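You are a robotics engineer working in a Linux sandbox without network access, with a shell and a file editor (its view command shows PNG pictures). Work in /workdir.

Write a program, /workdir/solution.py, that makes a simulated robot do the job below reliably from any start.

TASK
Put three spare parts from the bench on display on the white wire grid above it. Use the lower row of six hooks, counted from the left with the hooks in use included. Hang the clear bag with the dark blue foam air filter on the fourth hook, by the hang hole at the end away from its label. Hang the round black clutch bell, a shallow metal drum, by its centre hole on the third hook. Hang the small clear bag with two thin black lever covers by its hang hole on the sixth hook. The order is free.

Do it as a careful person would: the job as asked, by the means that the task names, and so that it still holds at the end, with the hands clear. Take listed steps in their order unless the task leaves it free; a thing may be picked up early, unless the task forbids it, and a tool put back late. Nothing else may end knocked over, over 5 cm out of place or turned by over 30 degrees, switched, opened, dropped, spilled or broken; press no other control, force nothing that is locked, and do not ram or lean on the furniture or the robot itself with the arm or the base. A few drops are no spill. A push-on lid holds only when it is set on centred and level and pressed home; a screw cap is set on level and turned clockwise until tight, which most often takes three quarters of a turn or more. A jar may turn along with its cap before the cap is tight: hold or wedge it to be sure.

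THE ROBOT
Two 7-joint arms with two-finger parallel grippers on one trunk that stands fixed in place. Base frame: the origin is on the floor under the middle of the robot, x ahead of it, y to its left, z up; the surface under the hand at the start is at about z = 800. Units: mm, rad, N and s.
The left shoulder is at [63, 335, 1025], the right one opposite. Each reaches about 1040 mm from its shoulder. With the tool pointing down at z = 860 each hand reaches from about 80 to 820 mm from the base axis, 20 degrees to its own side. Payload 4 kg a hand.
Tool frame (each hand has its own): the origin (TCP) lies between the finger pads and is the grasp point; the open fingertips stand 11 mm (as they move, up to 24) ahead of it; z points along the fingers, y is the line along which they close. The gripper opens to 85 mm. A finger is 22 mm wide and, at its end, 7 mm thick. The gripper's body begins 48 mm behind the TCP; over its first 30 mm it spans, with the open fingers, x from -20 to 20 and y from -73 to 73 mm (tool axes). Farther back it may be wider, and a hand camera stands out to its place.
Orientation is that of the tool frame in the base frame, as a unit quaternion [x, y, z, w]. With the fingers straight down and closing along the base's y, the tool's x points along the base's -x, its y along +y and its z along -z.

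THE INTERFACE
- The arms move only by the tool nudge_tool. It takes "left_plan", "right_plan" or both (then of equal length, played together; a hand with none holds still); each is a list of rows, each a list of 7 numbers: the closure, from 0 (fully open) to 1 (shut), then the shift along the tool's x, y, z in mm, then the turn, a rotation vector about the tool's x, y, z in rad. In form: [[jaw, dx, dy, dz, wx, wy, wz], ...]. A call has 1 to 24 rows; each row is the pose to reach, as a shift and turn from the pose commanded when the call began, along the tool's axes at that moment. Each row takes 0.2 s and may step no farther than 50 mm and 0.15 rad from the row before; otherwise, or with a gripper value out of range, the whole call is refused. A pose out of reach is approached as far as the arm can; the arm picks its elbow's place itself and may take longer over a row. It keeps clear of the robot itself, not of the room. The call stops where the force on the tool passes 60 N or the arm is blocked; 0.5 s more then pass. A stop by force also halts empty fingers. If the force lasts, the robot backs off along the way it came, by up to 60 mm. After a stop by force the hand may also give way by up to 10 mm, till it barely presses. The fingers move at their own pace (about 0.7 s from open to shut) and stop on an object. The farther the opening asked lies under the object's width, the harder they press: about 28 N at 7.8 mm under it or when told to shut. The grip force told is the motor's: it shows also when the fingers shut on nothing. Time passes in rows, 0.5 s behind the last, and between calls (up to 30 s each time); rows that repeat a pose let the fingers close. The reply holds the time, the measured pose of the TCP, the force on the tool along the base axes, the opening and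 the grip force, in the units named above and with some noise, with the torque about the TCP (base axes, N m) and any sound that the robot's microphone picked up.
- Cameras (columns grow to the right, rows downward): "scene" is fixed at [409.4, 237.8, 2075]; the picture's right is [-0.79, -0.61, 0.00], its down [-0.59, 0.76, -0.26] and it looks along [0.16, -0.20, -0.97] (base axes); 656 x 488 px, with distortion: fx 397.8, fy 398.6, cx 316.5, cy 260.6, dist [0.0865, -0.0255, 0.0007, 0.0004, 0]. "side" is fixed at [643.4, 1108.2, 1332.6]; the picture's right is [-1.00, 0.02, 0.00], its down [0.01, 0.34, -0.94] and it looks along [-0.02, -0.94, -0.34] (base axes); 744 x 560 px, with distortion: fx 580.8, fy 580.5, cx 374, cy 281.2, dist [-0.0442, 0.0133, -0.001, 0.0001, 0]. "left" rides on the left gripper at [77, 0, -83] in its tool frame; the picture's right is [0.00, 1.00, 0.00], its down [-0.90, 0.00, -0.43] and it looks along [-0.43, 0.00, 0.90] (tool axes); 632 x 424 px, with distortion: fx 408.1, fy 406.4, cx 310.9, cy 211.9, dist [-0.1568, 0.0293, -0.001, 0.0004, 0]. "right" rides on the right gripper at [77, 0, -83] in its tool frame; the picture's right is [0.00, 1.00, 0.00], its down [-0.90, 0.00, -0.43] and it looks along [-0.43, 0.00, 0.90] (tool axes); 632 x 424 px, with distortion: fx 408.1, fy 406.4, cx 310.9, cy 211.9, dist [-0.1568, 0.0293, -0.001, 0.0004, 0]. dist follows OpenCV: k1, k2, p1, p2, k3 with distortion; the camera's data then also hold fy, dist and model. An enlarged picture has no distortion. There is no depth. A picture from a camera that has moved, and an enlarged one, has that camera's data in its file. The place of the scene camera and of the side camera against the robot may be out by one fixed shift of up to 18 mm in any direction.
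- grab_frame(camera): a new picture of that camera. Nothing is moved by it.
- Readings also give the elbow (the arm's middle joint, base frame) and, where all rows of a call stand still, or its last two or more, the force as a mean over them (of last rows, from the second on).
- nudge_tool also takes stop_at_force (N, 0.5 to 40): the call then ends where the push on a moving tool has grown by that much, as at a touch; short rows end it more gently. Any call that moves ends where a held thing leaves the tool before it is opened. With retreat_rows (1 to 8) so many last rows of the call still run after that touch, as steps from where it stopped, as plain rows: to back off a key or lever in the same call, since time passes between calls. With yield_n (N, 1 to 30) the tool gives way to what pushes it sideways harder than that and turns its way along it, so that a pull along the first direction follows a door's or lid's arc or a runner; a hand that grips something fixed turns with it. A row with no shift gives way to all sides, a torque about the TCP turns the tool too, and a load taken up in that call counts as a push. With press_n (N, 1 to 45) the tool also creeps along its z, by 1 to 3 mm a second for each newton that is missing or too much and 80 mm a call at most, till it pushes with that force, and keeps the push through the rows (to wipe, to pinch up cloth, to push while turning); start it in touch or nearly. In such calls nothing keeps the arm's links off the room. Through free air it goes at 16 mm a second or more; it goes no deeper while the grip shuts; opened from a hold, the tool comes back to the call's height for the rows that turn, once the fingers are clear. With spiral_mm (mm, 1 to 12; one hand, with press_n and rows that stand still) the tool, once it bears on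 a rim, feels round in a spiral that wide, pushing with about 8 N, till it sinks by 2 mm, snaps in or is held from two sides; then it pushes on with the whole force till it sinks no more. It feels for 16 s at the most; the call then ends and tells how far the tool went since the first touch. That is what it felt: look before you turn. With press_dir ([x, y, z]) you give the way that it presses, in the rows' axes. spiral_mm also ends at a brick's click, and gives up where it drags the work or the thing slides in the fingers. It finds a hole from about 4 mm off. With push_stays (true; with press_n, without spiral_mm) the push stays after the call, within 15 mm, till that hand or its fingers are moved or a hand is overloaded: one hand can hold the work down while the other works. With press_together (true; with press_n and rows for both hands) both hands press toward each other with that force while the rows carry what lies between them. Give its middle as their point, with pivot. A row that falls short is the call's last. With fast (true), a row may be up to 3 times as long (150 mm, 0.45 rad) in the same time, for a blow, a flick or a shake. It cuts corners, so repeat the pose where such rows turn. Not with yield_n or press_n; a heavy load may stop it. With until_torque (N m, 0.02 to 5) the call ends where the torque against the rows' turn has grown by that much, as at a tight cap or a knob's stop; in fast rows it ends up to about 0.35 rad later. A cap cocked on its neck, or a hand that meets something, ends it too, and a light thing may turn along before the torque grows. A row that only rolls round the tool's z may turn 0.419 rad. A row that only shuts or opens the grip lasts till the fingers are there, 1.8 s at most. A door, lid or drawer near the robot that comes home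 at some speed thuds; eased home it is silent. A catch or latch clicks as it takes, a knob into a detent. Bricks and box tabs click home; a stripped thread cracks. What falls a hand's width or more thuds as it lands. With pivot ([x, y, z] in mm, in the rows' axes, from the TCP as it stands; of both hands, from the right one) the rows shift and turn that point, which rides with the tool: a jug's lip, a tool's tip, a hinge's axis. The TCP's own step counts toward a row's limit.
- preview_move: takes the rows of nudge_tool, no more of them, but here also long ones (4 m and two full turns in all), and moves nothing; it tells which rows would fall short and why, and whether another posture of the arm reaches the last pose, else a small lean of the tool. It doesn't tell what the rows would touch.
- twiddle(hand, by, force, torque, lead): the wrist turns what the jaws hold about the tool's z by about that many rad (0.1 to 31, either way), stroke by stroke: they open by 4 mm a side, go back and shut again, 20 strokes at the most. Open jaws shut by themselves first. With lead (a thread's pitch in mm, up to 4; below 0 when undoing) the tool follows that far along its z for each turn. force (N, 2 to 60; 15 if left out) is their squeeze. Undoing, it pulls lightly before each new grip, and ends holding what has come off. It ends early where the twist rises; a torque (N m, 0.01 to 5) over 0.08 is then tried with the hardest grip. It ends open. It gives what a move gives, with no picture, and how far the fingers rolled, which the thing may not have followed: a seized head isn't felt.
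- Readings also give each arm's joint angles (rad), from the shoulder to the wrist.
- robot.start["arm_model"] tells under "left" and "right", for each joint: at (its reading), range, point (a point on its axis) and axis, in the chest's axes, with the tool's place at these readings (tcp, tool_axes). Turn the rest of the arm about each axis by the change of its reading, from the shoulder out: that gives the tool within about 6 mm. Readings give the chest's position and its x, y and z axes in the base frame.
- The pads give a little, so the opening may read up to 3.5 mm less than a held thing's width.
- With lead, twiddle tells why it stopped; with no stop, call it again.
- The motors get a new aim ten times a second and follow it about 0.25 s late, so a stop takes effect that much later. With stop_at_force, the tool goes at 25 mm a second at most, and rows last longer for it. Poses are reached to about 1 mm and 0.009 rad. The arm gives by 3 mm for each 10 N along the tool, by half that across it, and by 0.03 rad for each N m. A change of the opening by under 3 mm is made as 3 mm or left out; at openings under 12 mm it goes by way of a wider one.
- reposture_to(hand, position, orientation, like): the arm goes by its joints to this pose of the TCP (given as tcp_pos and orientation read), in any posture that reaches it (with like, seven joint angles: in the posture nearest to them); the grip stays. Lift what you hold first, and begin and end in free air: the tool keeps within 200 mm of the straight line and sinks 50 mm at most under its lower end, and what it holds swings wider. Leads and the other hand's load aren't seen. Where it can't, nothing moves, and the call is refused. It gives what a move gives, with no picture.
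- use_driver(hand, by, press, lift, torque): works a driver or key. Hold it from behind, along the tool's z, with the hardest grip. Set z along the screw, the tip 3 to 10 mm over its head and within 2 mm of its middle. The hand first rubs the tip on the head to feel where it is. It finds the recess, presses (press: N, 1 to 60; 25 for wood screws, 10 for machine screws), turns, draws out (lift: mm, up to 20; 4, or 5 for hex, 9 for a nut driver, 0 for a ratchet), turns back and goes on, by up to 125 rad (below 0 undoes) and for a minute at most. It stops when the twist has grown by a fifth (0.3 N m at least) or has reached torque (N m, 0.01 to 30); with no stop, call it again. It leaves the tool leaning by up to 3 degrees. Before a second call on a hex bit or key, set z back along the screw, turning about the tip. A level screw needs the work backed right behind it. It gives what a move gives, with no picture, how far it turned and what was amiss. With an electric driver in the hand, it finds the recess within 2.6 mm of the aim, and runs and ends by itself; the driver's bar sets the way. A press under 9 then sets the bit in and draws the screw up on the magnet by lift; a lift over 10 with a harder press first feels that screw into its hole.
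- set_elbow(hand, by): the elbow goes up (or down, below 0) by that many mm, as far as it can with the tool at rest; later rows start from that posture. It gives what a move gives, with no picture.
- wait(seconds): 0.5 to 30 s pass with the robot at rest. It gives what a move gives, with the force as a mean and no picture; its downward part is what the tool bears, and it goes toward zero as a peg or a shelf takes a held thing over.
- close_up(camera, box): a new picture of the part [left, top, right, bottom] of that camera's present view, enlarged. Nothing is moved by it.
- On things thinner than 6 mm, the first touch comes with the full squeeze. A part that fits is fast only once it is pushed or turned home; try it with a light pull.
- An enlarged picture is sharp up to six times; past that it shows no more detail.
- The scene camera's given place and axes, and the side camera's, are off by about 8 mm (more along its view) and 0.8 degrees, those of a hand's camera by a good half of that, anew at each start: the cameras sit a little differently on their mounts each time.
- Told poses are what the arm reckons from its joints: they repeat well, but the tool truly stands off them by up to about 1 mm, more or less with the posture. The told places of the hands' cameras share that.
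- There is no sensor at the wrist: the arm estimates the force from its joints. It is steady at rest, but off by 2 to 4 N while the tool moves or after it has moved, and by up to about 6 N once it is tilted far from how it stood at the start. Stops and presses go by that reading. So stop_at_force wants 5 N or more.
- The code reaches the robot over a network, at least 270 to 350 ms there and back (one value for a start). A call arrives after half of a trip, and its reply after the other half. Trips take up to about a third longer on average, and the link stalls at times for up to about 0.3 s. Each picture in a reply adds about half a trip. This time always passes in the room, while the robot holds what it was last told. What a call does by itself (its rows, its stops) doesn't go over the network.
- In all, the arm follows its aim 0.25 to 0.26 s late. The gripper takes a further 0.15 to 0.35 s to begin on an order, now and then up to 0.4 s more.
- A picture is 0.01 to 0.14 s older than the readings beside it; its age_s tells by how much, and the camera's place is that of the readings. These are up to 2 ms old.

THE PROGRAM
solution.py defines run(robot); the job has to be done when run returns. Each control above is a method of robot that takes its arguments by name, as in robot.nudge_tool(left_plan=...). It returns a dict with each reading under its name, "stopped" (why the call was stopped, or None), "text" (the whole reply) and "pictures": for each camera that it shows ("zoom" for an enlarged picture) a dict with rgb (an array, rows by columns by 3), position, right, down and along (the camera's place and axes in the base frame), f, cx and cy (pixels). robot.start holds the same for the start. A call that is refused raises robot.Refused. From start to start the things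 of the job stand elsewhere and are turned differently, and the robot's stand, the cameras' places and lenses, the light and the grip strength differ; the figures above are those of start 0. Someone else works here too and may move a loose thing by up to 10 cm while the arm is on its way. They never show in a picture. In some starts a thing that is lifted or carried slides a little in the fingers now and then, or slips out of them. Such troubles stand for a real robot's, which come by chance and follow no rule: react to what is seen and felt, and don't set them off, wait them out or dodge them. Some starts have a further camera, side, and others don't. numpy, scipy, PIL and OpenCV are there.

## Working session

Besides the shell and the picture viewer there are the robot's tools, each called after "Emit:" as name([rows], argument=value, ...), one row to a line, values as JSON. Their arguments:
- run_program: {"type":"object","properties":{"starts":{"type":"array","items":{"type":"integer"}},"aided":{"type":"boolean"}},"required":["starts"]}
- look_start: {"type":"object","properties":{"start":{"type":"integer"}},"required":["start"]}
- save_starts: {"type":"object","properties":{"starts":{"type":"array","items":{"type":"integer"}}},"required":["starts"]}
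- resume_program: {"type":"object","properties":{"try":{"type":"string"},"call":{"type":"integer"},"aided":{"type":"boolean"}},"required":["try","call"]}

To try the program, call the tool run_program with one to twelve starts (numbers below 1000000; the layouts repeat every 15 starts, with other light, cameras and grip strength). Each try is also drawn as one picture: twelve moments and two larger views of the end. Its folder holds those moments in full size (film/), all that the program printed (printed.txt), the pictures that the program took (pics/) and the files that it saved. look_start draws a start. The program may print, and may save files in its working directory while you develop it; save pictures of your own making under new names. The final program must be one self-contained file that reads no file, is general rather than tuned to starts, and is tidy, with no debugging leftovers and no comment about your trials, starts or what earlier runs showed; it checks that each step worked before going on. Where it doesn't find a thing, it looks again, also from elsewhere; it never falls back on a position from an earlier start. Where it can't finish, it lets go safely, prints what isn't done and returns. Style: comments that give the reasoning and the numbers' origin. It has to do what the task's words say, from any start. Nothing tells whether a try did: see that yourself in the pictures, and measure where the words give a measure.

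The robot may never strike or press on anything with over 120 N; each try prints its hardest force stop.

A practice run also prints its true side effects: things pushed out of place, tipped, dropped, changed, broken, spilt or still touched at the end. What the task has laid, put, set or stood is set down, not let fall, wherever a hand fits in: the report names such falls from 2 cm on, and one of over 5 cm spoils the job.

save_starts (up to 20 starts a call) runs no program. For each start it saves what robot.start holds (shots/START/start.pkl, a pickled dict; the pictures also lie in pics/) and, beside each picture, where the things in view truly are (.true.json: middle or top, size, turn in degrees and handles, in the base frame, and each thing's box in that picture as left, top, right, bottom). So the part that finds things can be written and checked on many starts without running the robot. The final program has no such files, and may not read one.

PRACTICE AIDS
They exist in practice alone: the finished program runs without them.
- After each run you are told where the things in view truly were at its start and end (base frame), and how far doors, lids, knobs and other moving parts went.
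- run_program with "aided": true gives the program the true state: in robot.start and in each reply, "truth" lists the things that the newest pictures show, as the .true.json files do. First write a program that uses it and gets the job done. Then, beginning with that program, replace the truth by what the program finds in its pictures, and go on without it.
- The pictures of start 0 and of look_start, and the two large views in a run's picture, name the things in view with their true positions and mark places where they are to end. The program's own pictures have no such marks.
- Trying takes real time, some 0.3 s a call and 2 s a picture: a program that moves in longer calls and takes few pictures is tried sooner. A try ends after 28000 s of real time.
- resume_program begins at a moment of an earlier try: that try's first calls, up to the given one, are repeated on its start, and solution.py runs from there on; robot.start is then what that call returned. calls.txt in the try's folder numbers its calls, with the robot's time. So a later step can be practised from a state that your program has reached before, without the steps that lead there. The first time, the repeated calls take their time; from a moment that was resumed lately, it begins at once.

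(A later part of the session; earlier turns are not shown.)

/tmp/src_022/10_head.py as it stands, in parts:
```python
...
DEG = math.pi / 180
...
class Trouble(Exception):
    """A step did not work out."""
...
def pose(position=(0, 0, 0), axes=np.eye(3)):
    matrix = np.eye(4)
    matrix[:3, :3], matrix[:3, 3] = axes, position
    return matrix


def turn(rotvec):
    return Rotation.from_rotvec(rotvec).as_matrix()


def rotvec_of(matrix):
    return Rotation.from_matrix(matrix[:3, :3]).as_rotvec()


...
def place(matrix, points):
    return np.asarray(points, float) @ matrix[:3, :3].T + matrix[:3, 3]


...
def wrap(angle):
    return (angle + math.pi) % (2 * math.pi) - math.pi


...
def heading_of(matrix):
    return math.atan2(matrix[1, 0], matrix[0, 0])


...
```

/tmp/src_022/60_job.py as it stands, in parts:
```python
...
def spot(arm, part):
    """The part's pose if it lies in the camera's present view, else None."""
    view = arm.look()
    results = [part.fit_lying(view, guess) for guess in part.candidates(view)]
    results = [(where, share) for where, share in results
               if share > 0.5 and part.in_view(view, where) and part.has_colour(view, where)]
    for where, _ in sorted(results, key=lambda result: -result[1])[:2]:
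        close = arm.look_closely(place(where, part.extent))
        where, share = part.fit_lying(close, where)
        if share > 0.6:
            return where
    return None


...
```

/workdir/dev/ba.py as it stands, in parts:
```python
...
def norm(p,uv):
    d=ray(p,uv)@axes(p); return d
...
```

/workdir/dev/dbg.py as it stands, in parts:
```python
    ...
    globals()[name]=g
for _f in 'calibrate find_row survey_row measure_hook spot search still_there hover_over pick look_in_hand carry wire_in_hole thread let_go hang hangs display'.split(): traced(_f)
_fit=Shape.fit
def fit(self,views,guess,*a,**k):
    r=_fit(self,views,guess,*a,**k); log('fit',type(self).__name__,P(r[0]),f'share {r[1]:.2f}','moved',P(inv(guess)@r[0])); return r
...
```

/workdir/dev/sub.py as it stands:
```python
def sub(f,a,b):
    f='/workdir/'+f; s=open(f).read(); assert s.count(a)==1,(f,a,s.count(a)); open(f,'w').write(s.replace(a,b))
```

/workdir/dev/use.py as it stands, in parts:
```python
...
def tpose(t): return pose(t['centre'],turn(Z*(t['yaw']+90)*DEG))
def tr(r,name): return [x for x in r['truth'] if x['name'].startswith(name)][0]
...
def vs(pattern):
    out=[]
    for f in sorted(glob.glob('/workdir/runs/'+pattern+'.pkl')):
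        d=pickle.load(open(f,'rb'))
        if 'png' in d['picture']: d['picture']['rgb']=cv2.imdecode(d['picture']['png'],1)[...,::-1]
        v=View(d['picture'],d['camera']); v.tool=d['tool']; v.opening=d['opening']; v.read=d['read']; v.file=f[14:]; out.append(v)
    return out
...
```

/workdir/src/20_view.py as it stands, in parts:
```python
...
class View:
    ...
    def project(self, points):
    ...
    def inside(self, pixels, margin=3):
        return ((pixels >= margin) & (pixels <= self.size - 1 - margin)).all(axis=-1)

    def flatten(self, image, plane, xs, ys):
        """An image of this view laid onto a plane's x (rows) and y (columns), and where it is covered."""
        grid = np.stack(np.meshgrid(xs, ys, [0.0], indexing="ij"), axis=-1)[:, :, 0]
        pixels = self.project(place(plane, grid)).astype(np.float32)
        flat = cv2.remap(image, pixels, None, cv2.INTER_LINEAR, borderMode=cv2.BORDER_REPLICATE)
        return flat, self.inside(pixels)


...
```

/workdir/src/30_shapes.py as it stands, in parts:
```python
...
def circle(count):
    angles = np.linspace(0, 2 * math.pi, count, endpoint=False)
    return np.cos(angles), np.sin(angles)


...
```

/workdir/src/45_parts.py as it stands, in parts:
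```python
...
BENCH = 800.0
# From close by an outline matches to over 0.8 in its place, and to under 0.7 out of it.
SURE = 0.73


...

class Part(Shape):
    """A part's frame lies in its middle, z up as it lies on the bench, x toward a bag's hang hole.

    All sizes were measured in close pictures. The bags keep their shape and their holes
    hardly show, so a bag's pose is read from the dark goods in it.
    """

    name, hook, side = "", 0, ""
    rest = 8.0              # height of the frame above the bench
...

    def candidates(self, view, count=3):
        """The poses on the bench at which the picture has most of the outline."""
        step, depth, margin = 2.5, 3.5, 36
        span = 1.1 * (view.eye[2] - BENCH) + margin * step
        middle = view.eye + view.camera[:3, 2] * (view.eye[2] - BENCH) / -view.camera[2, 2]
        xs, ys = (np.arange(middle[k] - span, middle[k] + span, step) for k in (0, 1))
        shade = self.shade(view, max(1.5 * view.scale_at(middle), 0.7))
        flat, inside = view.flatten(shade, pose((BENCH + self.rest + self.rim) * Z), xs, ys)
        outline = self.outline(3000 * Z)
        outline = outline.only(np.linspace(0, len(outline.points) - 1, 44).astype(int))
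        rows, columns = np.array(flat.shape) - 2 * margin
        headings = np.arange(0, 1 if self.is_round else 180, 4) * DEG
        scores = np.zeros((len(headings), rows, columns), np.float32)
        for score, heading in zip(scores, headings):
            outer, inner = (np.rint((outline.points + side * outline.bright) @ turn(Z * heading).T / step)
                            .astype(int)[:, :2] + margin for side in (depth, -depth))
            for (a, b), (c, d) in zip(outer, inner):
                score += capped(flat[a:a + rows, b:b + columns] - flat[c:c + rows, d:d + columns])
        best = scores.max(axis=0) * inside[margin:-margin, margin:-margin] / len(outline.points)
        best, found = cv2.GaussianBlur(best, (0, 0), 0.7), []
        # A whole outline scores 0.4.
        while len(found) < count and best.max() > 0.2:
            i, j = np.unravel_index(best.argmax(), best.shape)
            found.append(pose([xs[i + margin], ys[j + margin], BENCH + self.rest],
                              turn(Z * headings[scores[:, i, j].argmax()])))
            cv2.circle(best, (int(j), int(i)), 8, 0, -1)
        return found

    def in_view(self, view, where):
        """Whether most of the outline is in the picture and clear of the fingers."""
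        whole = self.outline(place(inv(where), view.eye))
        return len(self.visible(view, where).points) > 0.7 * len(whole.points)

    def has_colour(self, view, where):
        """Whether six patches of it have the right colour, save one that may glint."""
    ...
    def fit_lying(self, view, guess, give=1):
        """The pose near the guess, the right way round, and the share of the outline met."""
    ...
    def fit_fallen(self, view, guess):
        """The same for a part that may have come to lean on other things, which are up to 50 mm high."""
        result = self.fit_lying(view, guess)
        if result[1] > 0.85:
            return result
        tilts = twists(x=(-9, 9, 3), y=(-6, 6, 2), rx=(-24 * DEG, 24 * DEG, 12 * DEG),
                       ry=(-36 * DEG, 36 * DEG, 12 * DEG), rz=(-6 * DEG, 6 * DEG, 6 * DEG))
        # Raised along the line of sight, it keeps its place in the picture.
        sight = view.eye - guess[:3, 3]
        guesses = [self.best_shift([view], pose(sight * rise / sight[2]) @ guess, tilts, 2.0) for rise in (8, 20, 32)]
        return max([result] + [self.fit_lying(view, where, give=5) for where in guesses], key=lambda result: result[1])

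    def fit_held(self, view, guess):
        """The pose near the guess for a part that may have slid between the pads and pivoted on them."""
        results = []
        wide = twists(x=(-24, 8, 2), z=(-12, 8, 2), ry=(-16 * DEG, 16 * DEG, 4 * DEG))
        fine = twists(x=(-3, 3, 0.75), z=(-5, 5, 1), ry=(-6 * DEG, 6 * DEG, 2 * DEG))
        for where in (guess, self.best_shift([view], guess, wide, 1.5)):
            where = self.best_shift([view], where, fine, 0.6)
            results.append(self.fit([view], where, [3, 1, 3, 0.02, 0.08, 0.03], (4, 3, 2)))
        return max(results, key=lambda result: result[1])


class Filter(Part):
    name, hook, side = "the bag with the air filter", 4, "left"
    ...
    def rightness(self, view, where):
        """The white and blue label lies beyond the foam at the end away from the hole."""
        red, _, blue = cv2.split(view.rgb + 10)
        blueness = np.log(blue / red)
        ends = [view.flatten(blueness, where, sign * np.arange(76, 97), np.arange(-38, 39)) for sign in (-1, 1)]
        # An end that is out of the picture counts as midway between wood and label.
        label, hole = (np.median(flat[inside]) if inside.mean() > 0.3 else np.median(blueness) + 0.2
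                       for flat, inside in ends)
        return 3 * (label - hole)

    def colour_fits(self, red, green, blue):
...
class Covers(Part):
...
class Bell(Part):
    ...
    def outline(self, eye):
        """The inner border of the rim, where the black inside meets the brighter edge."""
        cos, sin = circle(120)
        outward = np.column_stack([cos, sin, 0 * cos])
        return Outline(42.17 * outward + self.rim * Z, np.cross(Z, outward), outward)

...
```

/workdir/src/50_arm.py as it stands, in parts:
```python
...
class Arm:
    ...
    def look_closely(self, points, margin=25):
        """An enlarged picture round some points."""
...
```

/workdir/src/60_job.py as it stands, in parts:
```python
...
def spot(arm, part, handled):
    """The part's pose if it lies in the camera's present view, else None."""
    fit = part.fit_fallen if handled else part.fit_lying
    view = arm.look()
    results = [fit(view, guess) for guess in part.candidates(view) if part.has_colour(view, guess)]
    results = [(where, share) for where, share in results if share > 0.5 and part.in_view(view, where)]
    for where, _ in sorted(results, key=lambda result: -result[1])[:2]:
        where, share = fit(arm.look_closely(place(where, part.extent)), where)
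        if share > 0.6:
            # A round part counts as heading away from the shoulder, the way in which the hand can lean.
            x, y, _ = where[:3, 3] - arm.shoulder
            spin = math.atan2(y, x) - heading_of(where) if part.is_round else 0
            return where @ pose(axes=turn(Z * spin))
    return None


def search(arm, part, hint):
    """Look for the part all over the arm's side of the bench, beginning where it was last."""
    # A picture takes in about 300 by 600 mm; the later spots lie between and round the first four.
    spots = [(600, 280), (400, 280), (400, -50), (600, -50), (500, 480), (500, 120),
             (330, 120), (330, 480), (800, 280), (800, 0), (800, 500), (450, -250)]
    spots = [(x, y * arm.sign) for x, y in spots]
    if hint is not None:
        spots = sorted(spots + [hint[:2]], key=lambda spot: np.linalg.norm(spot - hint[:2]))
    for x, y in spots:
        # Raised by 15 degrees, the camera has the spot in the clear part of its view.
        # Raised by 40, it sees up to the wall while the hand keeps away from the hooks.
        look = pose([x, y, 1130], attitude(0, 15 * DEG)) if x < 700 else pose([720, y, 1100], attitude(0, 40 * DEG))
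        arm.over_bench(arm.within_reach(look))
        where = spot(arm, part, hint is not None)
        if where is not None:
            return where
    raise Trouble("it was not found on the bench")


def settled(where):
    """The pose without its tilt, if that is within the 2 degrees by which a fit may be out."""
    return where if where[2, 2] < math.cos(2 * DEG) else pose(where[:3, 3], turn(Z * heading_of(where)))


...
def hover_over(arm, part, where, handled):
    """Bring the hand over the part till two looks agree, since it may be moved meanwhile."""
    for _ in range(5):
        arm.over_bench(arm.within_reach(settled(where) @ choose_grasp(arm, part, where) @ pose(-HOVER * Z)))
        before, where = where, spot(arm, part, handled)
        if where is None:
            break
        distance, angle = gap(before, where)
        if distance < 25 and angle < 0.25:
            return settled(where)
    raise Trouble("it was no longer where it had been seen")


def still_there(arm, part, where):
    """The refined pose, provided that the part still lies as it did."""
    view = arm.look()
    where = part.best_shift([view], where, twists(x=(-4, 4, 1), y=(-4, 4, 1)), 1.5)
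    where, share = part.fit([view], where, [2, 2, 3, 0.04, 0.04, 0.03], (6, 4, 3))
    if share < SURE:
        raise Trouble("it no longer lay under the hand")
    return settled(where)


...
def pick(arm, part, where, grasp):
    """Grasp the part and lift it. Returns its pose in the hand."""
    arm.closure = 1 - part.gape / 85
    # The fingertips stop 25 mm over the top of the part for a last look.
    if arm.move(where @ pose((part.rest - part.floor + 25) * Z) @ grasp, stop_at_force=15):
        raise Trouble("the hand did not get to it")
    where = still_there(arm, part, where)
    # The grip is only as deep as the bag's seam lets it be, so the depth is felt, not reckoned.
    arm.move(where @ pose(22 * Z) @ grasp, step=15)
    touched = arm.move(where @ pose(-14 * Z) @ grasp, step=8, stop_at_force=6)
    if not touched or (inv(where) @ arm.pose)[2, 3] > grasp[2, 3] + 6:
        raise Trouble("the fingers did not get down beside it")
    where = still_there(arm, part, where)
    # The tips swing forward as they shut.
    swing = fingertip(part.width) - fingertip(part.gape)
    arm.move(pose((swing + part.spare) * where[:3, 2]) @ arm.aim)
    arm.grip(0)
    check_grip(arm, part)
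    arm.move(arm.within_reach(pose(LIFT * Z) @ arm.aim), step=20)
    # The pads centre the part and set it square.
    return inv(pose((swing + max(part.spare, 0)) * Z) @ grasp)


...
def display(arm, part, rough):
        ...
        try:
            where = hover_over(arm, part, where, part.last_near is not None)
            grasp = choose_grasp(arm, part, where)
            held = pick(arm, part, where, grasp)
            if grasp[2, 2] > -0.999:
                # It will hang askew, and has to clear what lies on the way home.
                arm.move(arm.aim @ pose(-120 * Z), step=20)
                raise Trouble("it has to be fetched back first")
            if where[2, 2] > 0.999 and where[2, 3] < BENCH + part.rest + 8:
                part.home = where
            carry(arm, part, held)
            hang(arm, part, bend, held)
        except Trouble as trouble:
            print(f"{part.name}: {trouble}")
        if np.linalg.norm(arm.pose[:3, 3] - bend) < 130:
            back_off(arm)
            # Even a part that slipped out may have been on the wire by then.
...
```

```bash
cd /workdir; cat > /tmp/a.py <<'E'
exec(open('/workdir/dev/use.py').read())
p=Filter()
for v in vs('025_start3/v0[45]*Filter_spot'):
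    t0=time.time()
    c=p.candidates(v)
    print(v.file, v.eye, v.inside(v.project(np.array([845,207,828.]))))
    for g in c:
        ok=p.has_colour(v,g)
        w,s=p.fit_fallen(v,g) if ok or np.linalg.norm(g[:2,3]-[845,207])<60 else (g,0)
        print('   ',g[:3,3],ok,w[:3,3],rotvec_of(w)/DEG,round(s,2),p.in_view(v,w))
E
python3 /tmp/a.py
```

```text
025_start3/v043_Filter_spot.pkl [ 717.9   206.84 1226.64] False
    [810.83 464.84 808.4 ] False [810.83 464.84 808.4 ] [ 0.  0. 88.] 0 True
    [603.33 -97.66 808.4 ] False [603.33 -97.66 808.4 ] [ 0.  0. 16.] 0 True
    [793.33 -82.66 808.4 ] False [793.33 -82.66 808.4 ] [ 0.  0. 88.] 0 True
025_start3/v044_Filter_spot.pkl [ 648.31  276.38 1226.88] False
    [582.89 412.09 808.4 ] False [582.89 412.09 808.4 ] [0. 0. 4.] 0 True
    [470.39  84.59 808.4 ] False [470.39  84.59 808.4 ] [0. 0. 4.] 0 False
025_start3/v045_Filter_spot.pkl [ 723.3   277.31 1207.26] True
    [812.84 463.05 808.4 ] False [812.84 463.05 808.4 ] [ 0.  0. 88.] 0 True
    [877.84 458.05 808.4 ] False [877.84 458.05 808.4 ] [ 0.  0. 88.] 0 True
    [767.84 -51.95 808.4 ] False [767.84 -51.95 808.4 ] [0. 0. 0.] 0 False
025_start3/v046_Filter_spot.pkl [ 548.46  116.71 1226.46] False
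    [605.95 -94.32 808.4 ] False [605.95 -94.32 808.4 ] [ 0.  0. 12.] 0 True
025_start3/v047_Filter_spot.pkl [ 722.52   -3.08 1208.05] True
    [791.36 -85.94 808.4 ] False [791.36 -85.94 808.4 ] [ 0.  0. 88.] 0 True
025_start3/v048_Filter_spot.pkl [ 641.84  -47.61 1226.82] False
    [606.86 -89.53 808.4 ] False [606.86 -89.53 808.4 ] [ 0.  0. 12.] 0 True
025_start3/v049_Filter_spot.pkl [ 447.79  277.3  1226.7 ] False
025_start3/v050_Filter_spot.pkl [ 722.82  497.08 1207.64] True
    [876.56 459.8  808.4 ] False [876.56 459.8  808.4 ] [ 0.  0. 88.] 0 True
    [876.56 437.3  808.4 ] False [876.56 437.3  808.4 ] [ 0.  0. 88.] 0 True
    [811.56 459.8  808.4 ] False [811.56 459.8  808.4 ] [ 0.  0. 88.] 0 True
025_start3/v051_Filter_spot.pkl [ 548.1   477.69 1225.99] False
    [582.35 416.08 808.4 ] False [582.35 416.08 808.4 ] [0. 0. 4.] 0 True
    [282.35 358.58 808.4 ] False [282.35 358.58 808.4 ] [0. 0. 0.] 0 True
025_start3/v052_Filter_spot.pkl [ 378.58  116.5  1225.85] False
    [300.15 342.92 808.4 ] False [300.15 342.92 808.4 ] [ 0.  0. 80.] 0 True
025_start3/v053_Filter_spot.pkl [ 448.    -53.47 1226.14] False
025_start3/v054_Filter_spot.pkl [ 378.26  477.74 1226.52] False
    [173.55 398.36 808.4 ] False [173.55 398.36 808.4 ] [ 0.  0. 92.] 0 True
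    [258.55 355.86 808.4 ] False [258.55 355.86 808.4 ] [0. 0. 4.] 0 True
    [146.05 425.86 808.4 ] False [146.05 425.86 808.4 ] [0. 0. 0.] 0 True
025_start3/v055_Filter_spot.pkl [ 465.9  -191.07 1226.19] False
```

```bash
cd /workdir; cat > /tmp/e.py <<'E'
exec(open('dev/sub.py').read())
sub('src/45_parts.py','''    def candidates(self, view, count=3):
        """The poses on the bench at which the picture has most of the outline."""
        step, depth, margin = 2.5, 3.5, 36
''','''    def candidates(self, view, rise=0.0):
        """The level poses, `rise` over the bench, at which the picture has most of the outline."""
        step, depth, margin, height = 2.5, 3.5, 36, BENCH + self.rest + rise
''')
sub('src/45_parts.py','''pose((BENCH + self.rest + self.rim) * Z), xs, ys)''','''pose((height + self.rim) * Z), xs, ys)''')
sub('src/45_parts.py','''        # A whole outline scores 0.4.
        while len(found) < count and best.max() > 0.2:
            i, j = np.unravel_index(best.argmax(), best.shape)
            found.append(pose([xs[i + margin], ys[j + margin], BENCH + self.rest],
                              turn(Z * headings[scores[:, i, j].argmax()])))
            cv2.circle(best, (int(j), int(i)), 8, 0, -1)
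        return found
''','''        # A whole outline scores 0.4.
        while len(found) < 3 and best.max() > 0.17:
            i, j = np.unravel_index(best.argmax(), best.shape)
            where = pose([xs[i + margin], ys[j + margin], height], turn(Z * headings[scores[:, i, j].argmax()]))
            if self.has_colour(view, where):
                found.append(where); print(best.max())
            cv2.circle(best, (int(j), int(i)), 8, 0, -1)
        return found
''')
E
python3 /tmp/e.py; cat > /tmp/a.py <<'E'
exec(open('/workdir/dev/use.py').read())
p=Filter()
for v in vs('025_start3/v0[45]*Filter_spot'):
  print(v.file, v.eye, v.inside(v.project(np.array([845,207,828.]))))
  for rise in (0,25):
    t0=time.time()
    c=p.candidates(v,rise)
    for g in c:
        w,s=p.fit_fallen(v,g)
        print('   ',rise,g[:3,3],w[:3,3],rotvec_of(w)/DEG,round(s,2),p.in_view(v,w),time.time()-t0)
E
python3 /tmp/a.py
```

```text
025_start3/v043_Filter_spot.pkl [ 717.9   206.84 1226.64] False
025_start3/v044_Filter_spot.pkl [ 648.31  276.38 1226.88] False
025_start3/v045_Filter_spot.pkl [ 723.3   277.31 1207.26] True
0.19068263
    0 [852.84 203.05 808.4 ] [852.75 207.13 824.35] [ -22.07   -2.98 -178.28] 0.96 True 0.42717981338500977
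0.1825205
    25 [850.34 208.05 833.4 ] [852.3  207.46 826.25] [ -23.41   -2.52 -178.35] 0.95 True 1.1722023487091064
025_start3/v046_Filter_spot.pkl [ 548.46  116.71 1226.46] False
025_start3/v047_Filter_spot.pkl [ 722.52   -3.08 1208.05] True
0.17401859
    0 [858.86 221.56 808.4 ] [852.29 206.6  826.55] [ -23.34    1.29 -175.97] 0.92 True 1.1117737293243408
025_start3/v048_Filter_spot.pkl [ 641.84  -47.61 1226.82] False
025_start3/v049_Filter_spot.pkl [ 447.79  277.3  1226.7 ] False
025_start3/v050_Filter_spot.pkl [ 722.82  497.08 1207.64] True
025_start3/v051_Filter_spot.pkl [ 548.1   477.69 1225.99] False
025_start3/v052_Filter_spot.pkl [ 378.58  116.5  1225.85] False
025_start3/v053_Filter_spot.pkl [ 448.    -53.47 1226.14] False
025_start3/v054_Filter_spot.pkl [ 378.26  477.74 1226.52] False
025_start3/v055_Filter_spot.pkl [ 465.9  -191.07 1226.19] False
```

```bash
cd /workdir; sed -i 's/found.append(where); print(best.max())/found.append(where)/' src/45_parts.py; cat dev/evalspot.py; cat > /tmp/a.py <<'E'
exec(open('/workdir/dev/use.py').read())
p=Filter()
def meas(v,where):
    out=[]
    rgb=v.rgb+10
    mn,mx=rgb.min(axis=2),rgb.max(axis=2)
    for img in (np.log(rgb[...,2]/rgb[...,0]),np.log(mn),np.log(mn/mx),np.log(mn*mn/mx)):
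        ends=[v.flatten(img,where,s*np.arange(76,97),np.arange(-38,39)) for s in(-1,1)]
        out.append([np.median(f[i])-np.median(img) if i.mean()>.3 else np.nan for f,i in ends])
    return np.array(out)
R=[]
for v in vs('014_*/v*Filter_spot')+vs('025_*/v*Filter_spot'):
    try: t=tr(v.read,'air')
    except IndexError: continue
    g=tpose(t)
    if not v.inside(v.project(g[:3,3]),40): continue
    if t.get('tilt'): g=g@pose(axes=turn(Y*t['tilt']*DEG))
    m=meas(v,g); R.append(m)
    if t.get('tilt'): print(v.file,m.ravel())
R=np.array(R); d=R[:,:,0]-R[:,:,1]
print(len(R)); print('label',np.nanpercentile(R[:,:,0],[0,10,50,100],axis=0).T,'\nhole',np.nanpercentile(R[:,:,1],[0,50,90,100],axis=0).T,'\ndiff',np.nanpercentile(d,[0,5,50,100],axis=0).T)
E
python3 /tmp/a.py
```

```text
exec(open('/workdir/dev/use.py').read())
import collections
best=collections.defaultdict(list)
V=[v for v in vs(sys.argv[1]+'/v*_spot') if 'dist' in v.picture][::int(sys.argv[2])]
for v in V:
  for p,key in((Filter(),'air'),(Covers(),'lever'),(Bell(),'clutch')):
    t=[x for x in v.read['truth'] if x['name'].startswith(key)]
    for g in p.candidates(v):
        w,s=p.fit_lying(v,g)
        if not p.in_view(v,w): continue
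        e=np.linalg.norm(w[:2,3]-t[0]['centre'][:2]) if t else 999
        best[key,'true' if e<8 else 'near' if e<60 else 'false',bool(p.has_colour(v,w))].append((round(float(s),2),v.file[4:17],w[:2,3].round().tolist()))
for k in sorted(best): r=sorted(best[k],reverse=k[1]!='true'); print(k,len(r),r[:3])
025_start121/v025_Filter_spot.pkl [ 0.2   0.19  0.44 -0.16  0.19  0.2   0.61 -0.01]
025_start121/v026_Filter_spot.pkl [ 0.1   0.09  0.42 -0.18  0.19  0.2   0.57 -0.04]
025_start121/v027_Filter_spot.pkl [ 0.03  0.1   0.31 -0.23  0.05  0.19  0.35 -0.05]
025_start121/v028_Filter_spot.pkl [-0.05  0.03  0.37 -0.14  0.05  0.2   0.38  0.03]
025_start3/v045_Filter_spot.pkl [0.16 0.24 0.6  0.08 0.38 0.32 0.92 0.34]
025_start3/v047_Filter_spot.pkl [0.43 0.54 0.74 0.16 0.38 0.28 1.1  0.4 ]
025_start3/v050_Filter_spot.pkl [0.19 0.25 0.51 0.09 0.33 0.27 0.8  0.32]
025_start3/v120_Filter_spot.pkl [0.17 0.24 0.59 0.08 0.38 0.32 0.9  0.33]
025_start3/v122_Filter_spot.pkl [0.43 0.54 0.74 0.16 0.39 0.28 1.1  0.41]
025_start3/v125_Filter_spot.pkl [0.19 0.25 0.52 0.09 0.33 0.27 0.82 0.33]
90
label [[-0.05  0.29  0.37  0.43]
 [ 0.25  0.28  0.43  0.74]
 [ 0.05  0.17  0.26  0.41]
 [ 0.35  0.49  0.69  1.1 ]] 
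hole [[-0.08  0.03  0.06  0.54]
 [-0.23  0.07  0.16  0.26]
 [ 0.03  0.05  0.19  0.32]
 [-0.05  0.11  0.29  0.41]] 
diff [[-0.11 -0.07  0.34  0.38]
 [ 0.19  0.22  0.38  0.6 ]
 [-0.15  0.06  0.2   0.37]
 [ 0.3   0.37  0.57  0.87]]
```

```bash
cd /workdir; cat > /tmp/e.py <<'E'
exec(open('dev/sub.py').read())
sub('src/45_parts.py','''        """The white and blue label lies beyond the foam at the end away from the hole."""
        red, _, blue = cv2.split(view.rgb + 10)
        blueness = np.log(blue / red)
        ends = [view.flatten(blueness, where, sign * np.arange(76, 97), np.arange(-38, 39)) for sign in (-1, 1)]
        # An end that is out of the picture counts as midway between wood and label.
        label, hole = (np.median(flat[inside]) if inside.mean() > 0.3 else np.median(blueness) + 0.2
                       for flat, inside in ends)
        return 3 * (label - hole)
''','''        """The label, which is mostly white, lies beyond the foam at the end away from the hole."""
        # White is both bright and without colour: the label has 0.7 more of this than the wood.
        white = np.log((view.rgb.min(axis=2) + 10) ** 2 / (view.rgb.max(axis=2) + 10))
        ends = [view.flatten(white, where, sign * np.arange(76, 97), np.arange(-38, 39)) for sign in (-1, 1)]
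        # An end that is out of the picture counts as midway between label and clear film.
        label, hole = (np.median(flat[inside]) if inside.mean() > 0.3 else np.median(white) + 0.4
                       for flat, inside in ends)
        return 2 * (label - hole)
''')
sub('src/45_parts.py','''        # A whole outline scores 0.4.
        while len(found) < 3 and best.max() > 0.17:
''','''        # A whole outline scores 0.4 on the wood, a leaning one in the tray about half of that.
        while len(found) < 3 and best.max() > 0.15:
''')
sub('src/45_parts.py','''    def candidates(self, view, rise=0.0):
        """The level poses, `rise` over the bench, at which the picture has most of the outline."""
        step, depth, margin, height = 2.5, 3.5, 36, BENCH + self.rest + rise
''','''    def candidates(self, view):
        """The poses on the bench at which the picture has the part's colour and most of its outline."""
        step, depth, margin, height = 2.5, 3.5, 36, BENCH + self.rest
''')
sub('src/60_job.py','''for guess in part.candidates(view) if part.has_colour(view, guess)]''','''for guess in part.candidates(view)]''')
E
python3 /tmp/e.py; cat > dev/evalspot.py <<'E'
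exec(open('/workdir/dev/use.py').read())
import collections
best=collections.defaultdict(list); T=collections.defaultdict(list)
V=[v for pat in sys.argv[2:] for v in vs(pat+'/v*_spot') if 'dist' in v.picture][::int(sys.argv[1])]
print(len(V))
for v in V:
  for p,key in((Filter(),'air'),(Covers(),'lever'),(Bell(),'clutch')):
    t=[x for x in v.read['truth'] if x['name'].startswith(key)]
    t0=time.time(); C=p.candidates(v); T[key].append(time.time()-t0); got=False
    for g in C:
      for mode,f in(('lying',p.fit_lying),('fallen',p.fit_fallen)):
        w,s=f(v,g)
        if not p.in_view(v,w): continue
        e=np.linalg.norm(w[:2,3]-t[0]['centre'][:2]) if t else 999
        got|=e<10
        if e<10 and key!='clutch' and abs(wrap(heading_of(w)-heading_of(tpose(t[0]))))>.3: print('REVERSED',v.file,key,mode,s,t[0])
        best[key,mode,'true' if e<10 else 'near' if e<60 else 'false'].append((round(float(s),2),v.file[4:17],w[:3,3].round().tolist()))
    if t and not got and p.in_view(v,tpose(t[0])) and t[0]['centre'][2]<870: print('MISSED',v.file,key,t[0]['centre'],t[0].get('tilt'))
for k in sorted(best): r=sorted(best[k],reverse=k[2]!='true'); print(k,len(r),r[:4])
print({k:(np.mean(x),np.max(x)) for k,x in T.items()})
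E
time python3 dev/evalspot.py 2 '014_*' '025_*'
```

```text
84
REVERSED 014_start22/v034_Bell_spot.pkl lever lying 0.9320223891589337 {'name': 'lever cover pack', 'centre': [350.0, -64.0, 808.0], 'size': [100.0, 145.0, 16.0], 'yaw': -52.0, 'tilt': 0, 'foot_top_z': [800.0, 816.0]}
REVERSED 014_start22/v034_Bell_spot.pkl lever fallen 0.9320223891589337 {'name': 'lever cover pack', 'centre': [350.0, -64.0, 808.0], 'size': [100.0, 145.0, 16.0], 'yaw': -52.0, 'tilt': 0, 'foot_top_z': [800.0, 816.0]}
REVERSED 014_start26/v039_Bell_spot.pkl lever lying 0.8134566326530612 {'name': 'lever cover pack', 'centre': [353.0, 116.0, 808.0], 'size': [100.0, 145.0, 16.0], 'yaw': -33.0, 'tilt': 0, 'foot_top_z': [800.0, 816.0]}
REVERSED 014_start3/v034_Bell_spot.pkl lever lying 0.631578947368421 {'name': 'lever cover pack', 'centre': [383.0, 54.0, 808.0], 'size': [100.0, 145.0, 16.0], 'yaw': -81.0, 'tilt': 0, 'foot_top_z': [800.0, 816.0]}
REVERSED 014_start3/v034_Bell_spot.pkl lever lying 0.5626304235766721 {'name': 'lever cover pack', 'centre': [383.0, 54.0, 808.0], 'size': [100.0, 145.0, 16.0], 'yaw': -81.0, 'tilt': 0, 'foot_top_z': [800.0, 816.0]}
REVERSED 014_start3/v040_Bell_spot.pkl lever fallen 0.8204609582440742 {'name': 'lever cover pack', 'centre': [383.0, 54.0, 808.0], 'size': [100.0, 145.0, 16.0], 'yaw': -81.0, 'tilt': 0, 'foot_top_z': [800.0, 816.0]}
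REVERSED 014_start3/v059_Bell_spot.pkl lever lying 0.588811317966903 {'name': 'lever cover pack', 'centre': [383.0, 54.0, 808.0], 'size': [100.0, 145.0, 16.0], 'yaw': -81.0, 'tilt': 0, 'foot_top_z': [800.0, 816.0]}
MISSED 025_start3/v050_Filter_spot.pkl air [845.0, 207.0, 828.0] 12
REVERSED 025_start3/v098_Covers_spot.pkl lever lying 0.8219428325811303 {'name': 'lever cover pack', 'centre': [382.0, 54.0, 808.0], 'size': [100.0, 145.0, 16.0], 'yaw': -81.0, 'tilt': 0, 'foot_top_z': [800.0, 816.0]}
REVERSED 025_start3/v098_Covers_spot.pkl lever fallen 0.8219428325811303 {'name': 'lever cover pack', 'centre': [382.0, 54.0, 808.0], 'size': [100.0, 145.0, 16.0], 'yaw': -81.0, 'tilt': 0, 'foot_top_z': [800.0, 816.0]}
('air', 'fallen', 'near') 13 [(0.81, 'start3/v122_F', [837.0, 178.0, 867.0]), (0.69, 'start3/v050_F', [844.0, 226.0, 842.0]), (0.66, 'start3/v028_F', [618.0, 271.0, 821.0]), (0.66, 'start27/v023_', [554.0, 363.0, 842.0])]
('air', 'fallen', 'true') 31 [(0.42, 'start2/v031_F', [586.0, 386.0, 812.0]), (0.47, 'start21/v019_', [629.0, 254.0, 815.0]), (0.48, 'start15/v017_', [552.0, 317.0, 824.0]), (0.6, 'start21/v019_', [616.0, 262.0, 827.0])]
('air', 'lying', 'near') 22 [(0.68, 'start3/v122_F', [853.0, 215.0, 813.0]), (0.56, 'start3/v037_F', [608.0, 269.0, 808.0]), (0.55, 'start2/v019_F', [610.0, 360.0, 808.0]), (0.54, 'start3/v122_F', [854.0, 199.0, 812.0])]
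('air', 'lying', 'true') 22 [(0.72, 'start3/v120_F', [851.0, 207.0, 825.0]), (0.78, 'start121/v027', [589.0, 318.0, 814.0]), (0.92, 'start21/v019_', [624.0, 259.0, 809.0]), (0.92, 'start26/v024_', [589.0, 298.0, 809.0])]
('clutch', 'fallen', 'false') 69 [(0.68, 'start3/v040_B', [224.0, 213.0, 796.0]), (0.57, 'start2/v081_C', [269.0, -173.0, 840.0]), (0.56, 'start21/v034_', [279.0, 160.0, 816.0]), (0.55, 'start3/v052_F', [183.0, 261.0, 814.0])]
('clutch', 'fallen', 'near') 5 [(0.93, 'start23/v019_', [327.0, 377.0, 817.0]), (0.9, 'start27/v045_', [397.0, 159.0, 829.0]), (0.86, 'start2/v024_F', [419.0, 406.0, 819.0]), (0.86, 'start121/v019', [374.0, 286.0, 851.0])]
('clutch', 'fallen', 'true') 27 [(0.93, 'start27/v045_', [377.0, 150.0, 809.0]), (0.95, 'start27/v017_', [378.0, 150.0, 809.0]), (1.0, 'start11/v036_', [318.0, 320.0, 812.0]), (1.0, 'start12/v036_', [379.0, 152.0, 812.0])]
('clutch', 'lying', 'false') 68 [(0.49, 'start26/v024_', [566.0, 300.0, 807.0]), (0.48, 'start3/v040_B', [217.0, 219.0, 818.0]), (0.47, 'start27/v017_', [569.0, 355.0, 806.0]), (0.47, 'start17/v019_', [661.0, 363.0, 806.0])]
('clutch', 'lying', 'near') 6 [(0.9, 'start27/v045_', [397.0, 159.0, 829.0]), (0.56, 'start121/v019', [344.0, 283.0, 822.0]), (0.53, 'start26/v019_', [335.0, 318.0, 810.0]), (0.53, 'start23/v019_', [329.0, 378.0, 808.0])]
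('clutch', 'lying', 'true') 27 [(0.93, 'start27/v045_', [377.0, 150.0, 809.0]), (0.95, 'start27/v017_', [378.0, 150.0, 809.0]), (1.0, 'start11/v036_', [318.0, 320.0, 812.0]), (1.0, 'start12/v036_', [379.0, 152.0, 812.0])]
('lever', 'fallen', 'false') 53 [(0.76, 'start3/v126_F', [262.0, 420.0, 843.0]), (0.75, 'start3/v126_F', [259.0, 345.0, 840.0]), (0.75, 'start17/v035_', [276.0, 395.0, 844.0]), (0.73, 'start2/v064_B', [297.0, 407.0, 843.0])]
('lever', 'fallen', 'near') 5 [(0.85, 'start3/v046_F', [406.0, 60.0, 829.0]), (0.78, 'start12/v036_', [441.0, -19.0, 829.0]), (0.75, 'start26/v039_', [348.0, 106.0, 807.0]), (0.71, 'start23/v034_', [435.0, 68.0, 821.0])]
('lever', 'fallen', 'true') 68 [(0.62, 'start15/v059_', [326.0, -81.0, 799.0]), (0.65, 'start3/v048_F', [373.0, 52.0, 810.0]), (0.67, 'start23/v061_', [474.0, -62.0, 817.0]), (0.7, 'start121/v067', [432.0, 16.0, 817.0])]
('lever', 'lying', 'false') 53 [(0.57, 'start11/v017_', [645.0, 172.0, 799.0]), (0.55, 'start21/v050_', [706.0, -548.0, 815.0]), (0.54, 'start3/v118_F', [694.0, 122.0, 797.0]), (0.54, 'start3/v044_F', [698.0, 119.0, 799.0])]
('lever', 'lying', 'near') 25 [(0.74, 'start3/v046_F', [366.0, 51.0, 806.0]), (0.67, 'start3/v052_F', [366.0, 51.0, 808.0]), (0.64, 'start3/v048_F', [369.0, 51.0, 809.0]), (0.62, 'start121/v067', [410.0, 18.0, 807.0])]
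('lever', 'lying', 'true') 46 [(0.52, 'start23/v034_', [432.0, 53.0, 811.0]), (0.56, 'start3/v034_B', [374.0, 57.0, 817.0]), (0.59, 'start3/v059_B', [374.0, 56.0, 813.0]), (0.63, 'start3/v034_B', [389.0, 57.0, 812.0])]
{'air': (np.float64(0.21492061160859607), np.float64(0.35739707946777344)), 'lever': (np.float64(0.16652142150061472), np.float64(0.36724090576171875)), 'clutch': (np.float64(0.027644231205894834), np.float64(0.062125444412231445))}
real	4m6.520s
user	4m5.637s
sys	0m1.151s
```

```bash
cd /workdir; cat > /tmp/e.py <<'E'
exec(open('dev/sub.py').read())
sub('src/45_parts.py','''        return max([result] + [self.fit_lying(view, where, give=5) for where in guesses], key=lambda result: result[1])
''','''        where, share = best_of([self.fit_lying(view, where, give=5) for where in guesses])
        # Free to lean, an outline fits other things better too, by about 0.1.
        return best_of([result, (where, share - 0.1)])
''')
sub('src/45_parts.py','''        return max(results, key=lambda result: result[1])


class Filter''','''        return best_of(results)


class Filter''')
sub('src/45_parts.py','''class Part(Shape):''','''def best_of(results):
    """Of poses, each with how well it matches, the best."""
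    return max(results, key=lambda result: result[1], default=(None, 0.0))


class Part(Shape):''')
sub('src/60_job.py','''    """The part's pose if it lies in the camera's present view, else None."""''','''    """The part's likeliest pose in the camera's present view, and how well it matches there."""''')
sub('src/60_job.py','''    for where, _ in sorted(results, key=lambda result: -result[1])[:2]:
        where, share = fit(arm.look_closely(place(where, part.extent)), where)
        if share > 0.6:
            # A round part counts as heading away from the shoulder, the way in which the hand can lean.
            x, y, _ = where[:3, 3] - arm.shoulder
            spin = math.atan2(y, x) - heading_of(where) if part.is_round else 0
            return where @ pose(axes=turn(Z * spin))
    return None
''','''    close = []
    for where, _ in sorted(results, key=lambda result: -result[1])[:2]:
        if best_of(close)[1] < SURE:
            close.append(fit(arm.look_closely(place(where, part.extent)), where))
    where, share = best_of(close)
    if close and part.is_round:
        # It counts as heading away from the shoulder, the way in which the hand can lean.
        x, y, _ = where[:3, 3] - arm.shoulder
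        where = where @ pose(axes=turn(Z * (math.atan2(y, x) - heading_of(where))))
    return where, share
''')
sub('src/60_job.py','''    for x, y in spots:
''','''    where, share = None, 0.0
    for x, y in spots:
''')
sub('src/60_job.py','''        where = spot(arm, part, hint is not None)
        if where is not None:
            return where
    raise Trouble("it was not found on the bench")
''','''        where, share = best_of([(where, share), spot(arm, part, hint is not None)])
        if share > SURE:
            break
    if share < LIKELY:
        raise Trouble("it was not found on the bench")
    return where
''')
sub('src/60_job.py','''        before, where = where, spot(arm, part, handled)
        if where is None:
            break
''','''        before, (where, share) = where, spot(arm, part, handled)
        if share < LIKELY:
            break
''')
sub('src/45_parts.py','''SURE = 0.73
''','''# Where it is partly hidden or in shadow, less may have to do.
SURE, LIKELY = 0.73, 0.58
''')
sub('src/60_job.py','''    where, share = part.fit([view], where, [2, 2, 3, 0.04, 0.04, 0.03], (6, 4, 3))
''','''    tilt = 0.015 if lies_flat(where) else 0.05
    where, share = part.fit([view], where, [2, 2, 3, tilt, tilt, 0.03], (6, 4, 3))
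''')
sub('src/60_job.py','''def settled(where):
    """The pose without its tilt, if that is within the 2 degrees by which a fit may be out."""
    return where if where[2, 2] < math.cos(2 * DEG) else pose(where[:3, 3], turn(Z * heading_of(where)))
''','''def lies_flat(where):
    """Whether the tilt is within the 2.5 degrees by which a fit may be out."""
    return where[2, 2] > math.cos(2.5 * DEG)


def settled(where):
    return pose(where[:3, 3], turn(Z * heading_of(where))) if lies_flat(where) else where
''')
sub('src/60_job.py','''    where = still_there(arm, part, where)
    # The tips swing''','''    still_there(arm, part, where)
    # The tips swing''')
sub('src/60_job.py','''            if where[2, 2] > 0.999 and where''','''            if lies_flat(where) and where''')
E
python3 /tmp/e.py; sed -i "s/'calibrate find_row survey_row measure_hook spot /'calibrate find_row survey_row measure_hook spot choose_grasp /" dev/dbg.py; sed -i 's/(see_in_hand|still_there|hangs True|spot \\\[)/(see_in_hand|still_there|hangs True)/' dev/stats.py; grep -n "still_there" dev/stats.py; sh dev/mk.sh
```

```text
16:        if re.search(r'= (see_in_hand|still_there|hangs True)',l) and fit is not None: cur['ms']=min(cur['ms'],fit)
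```

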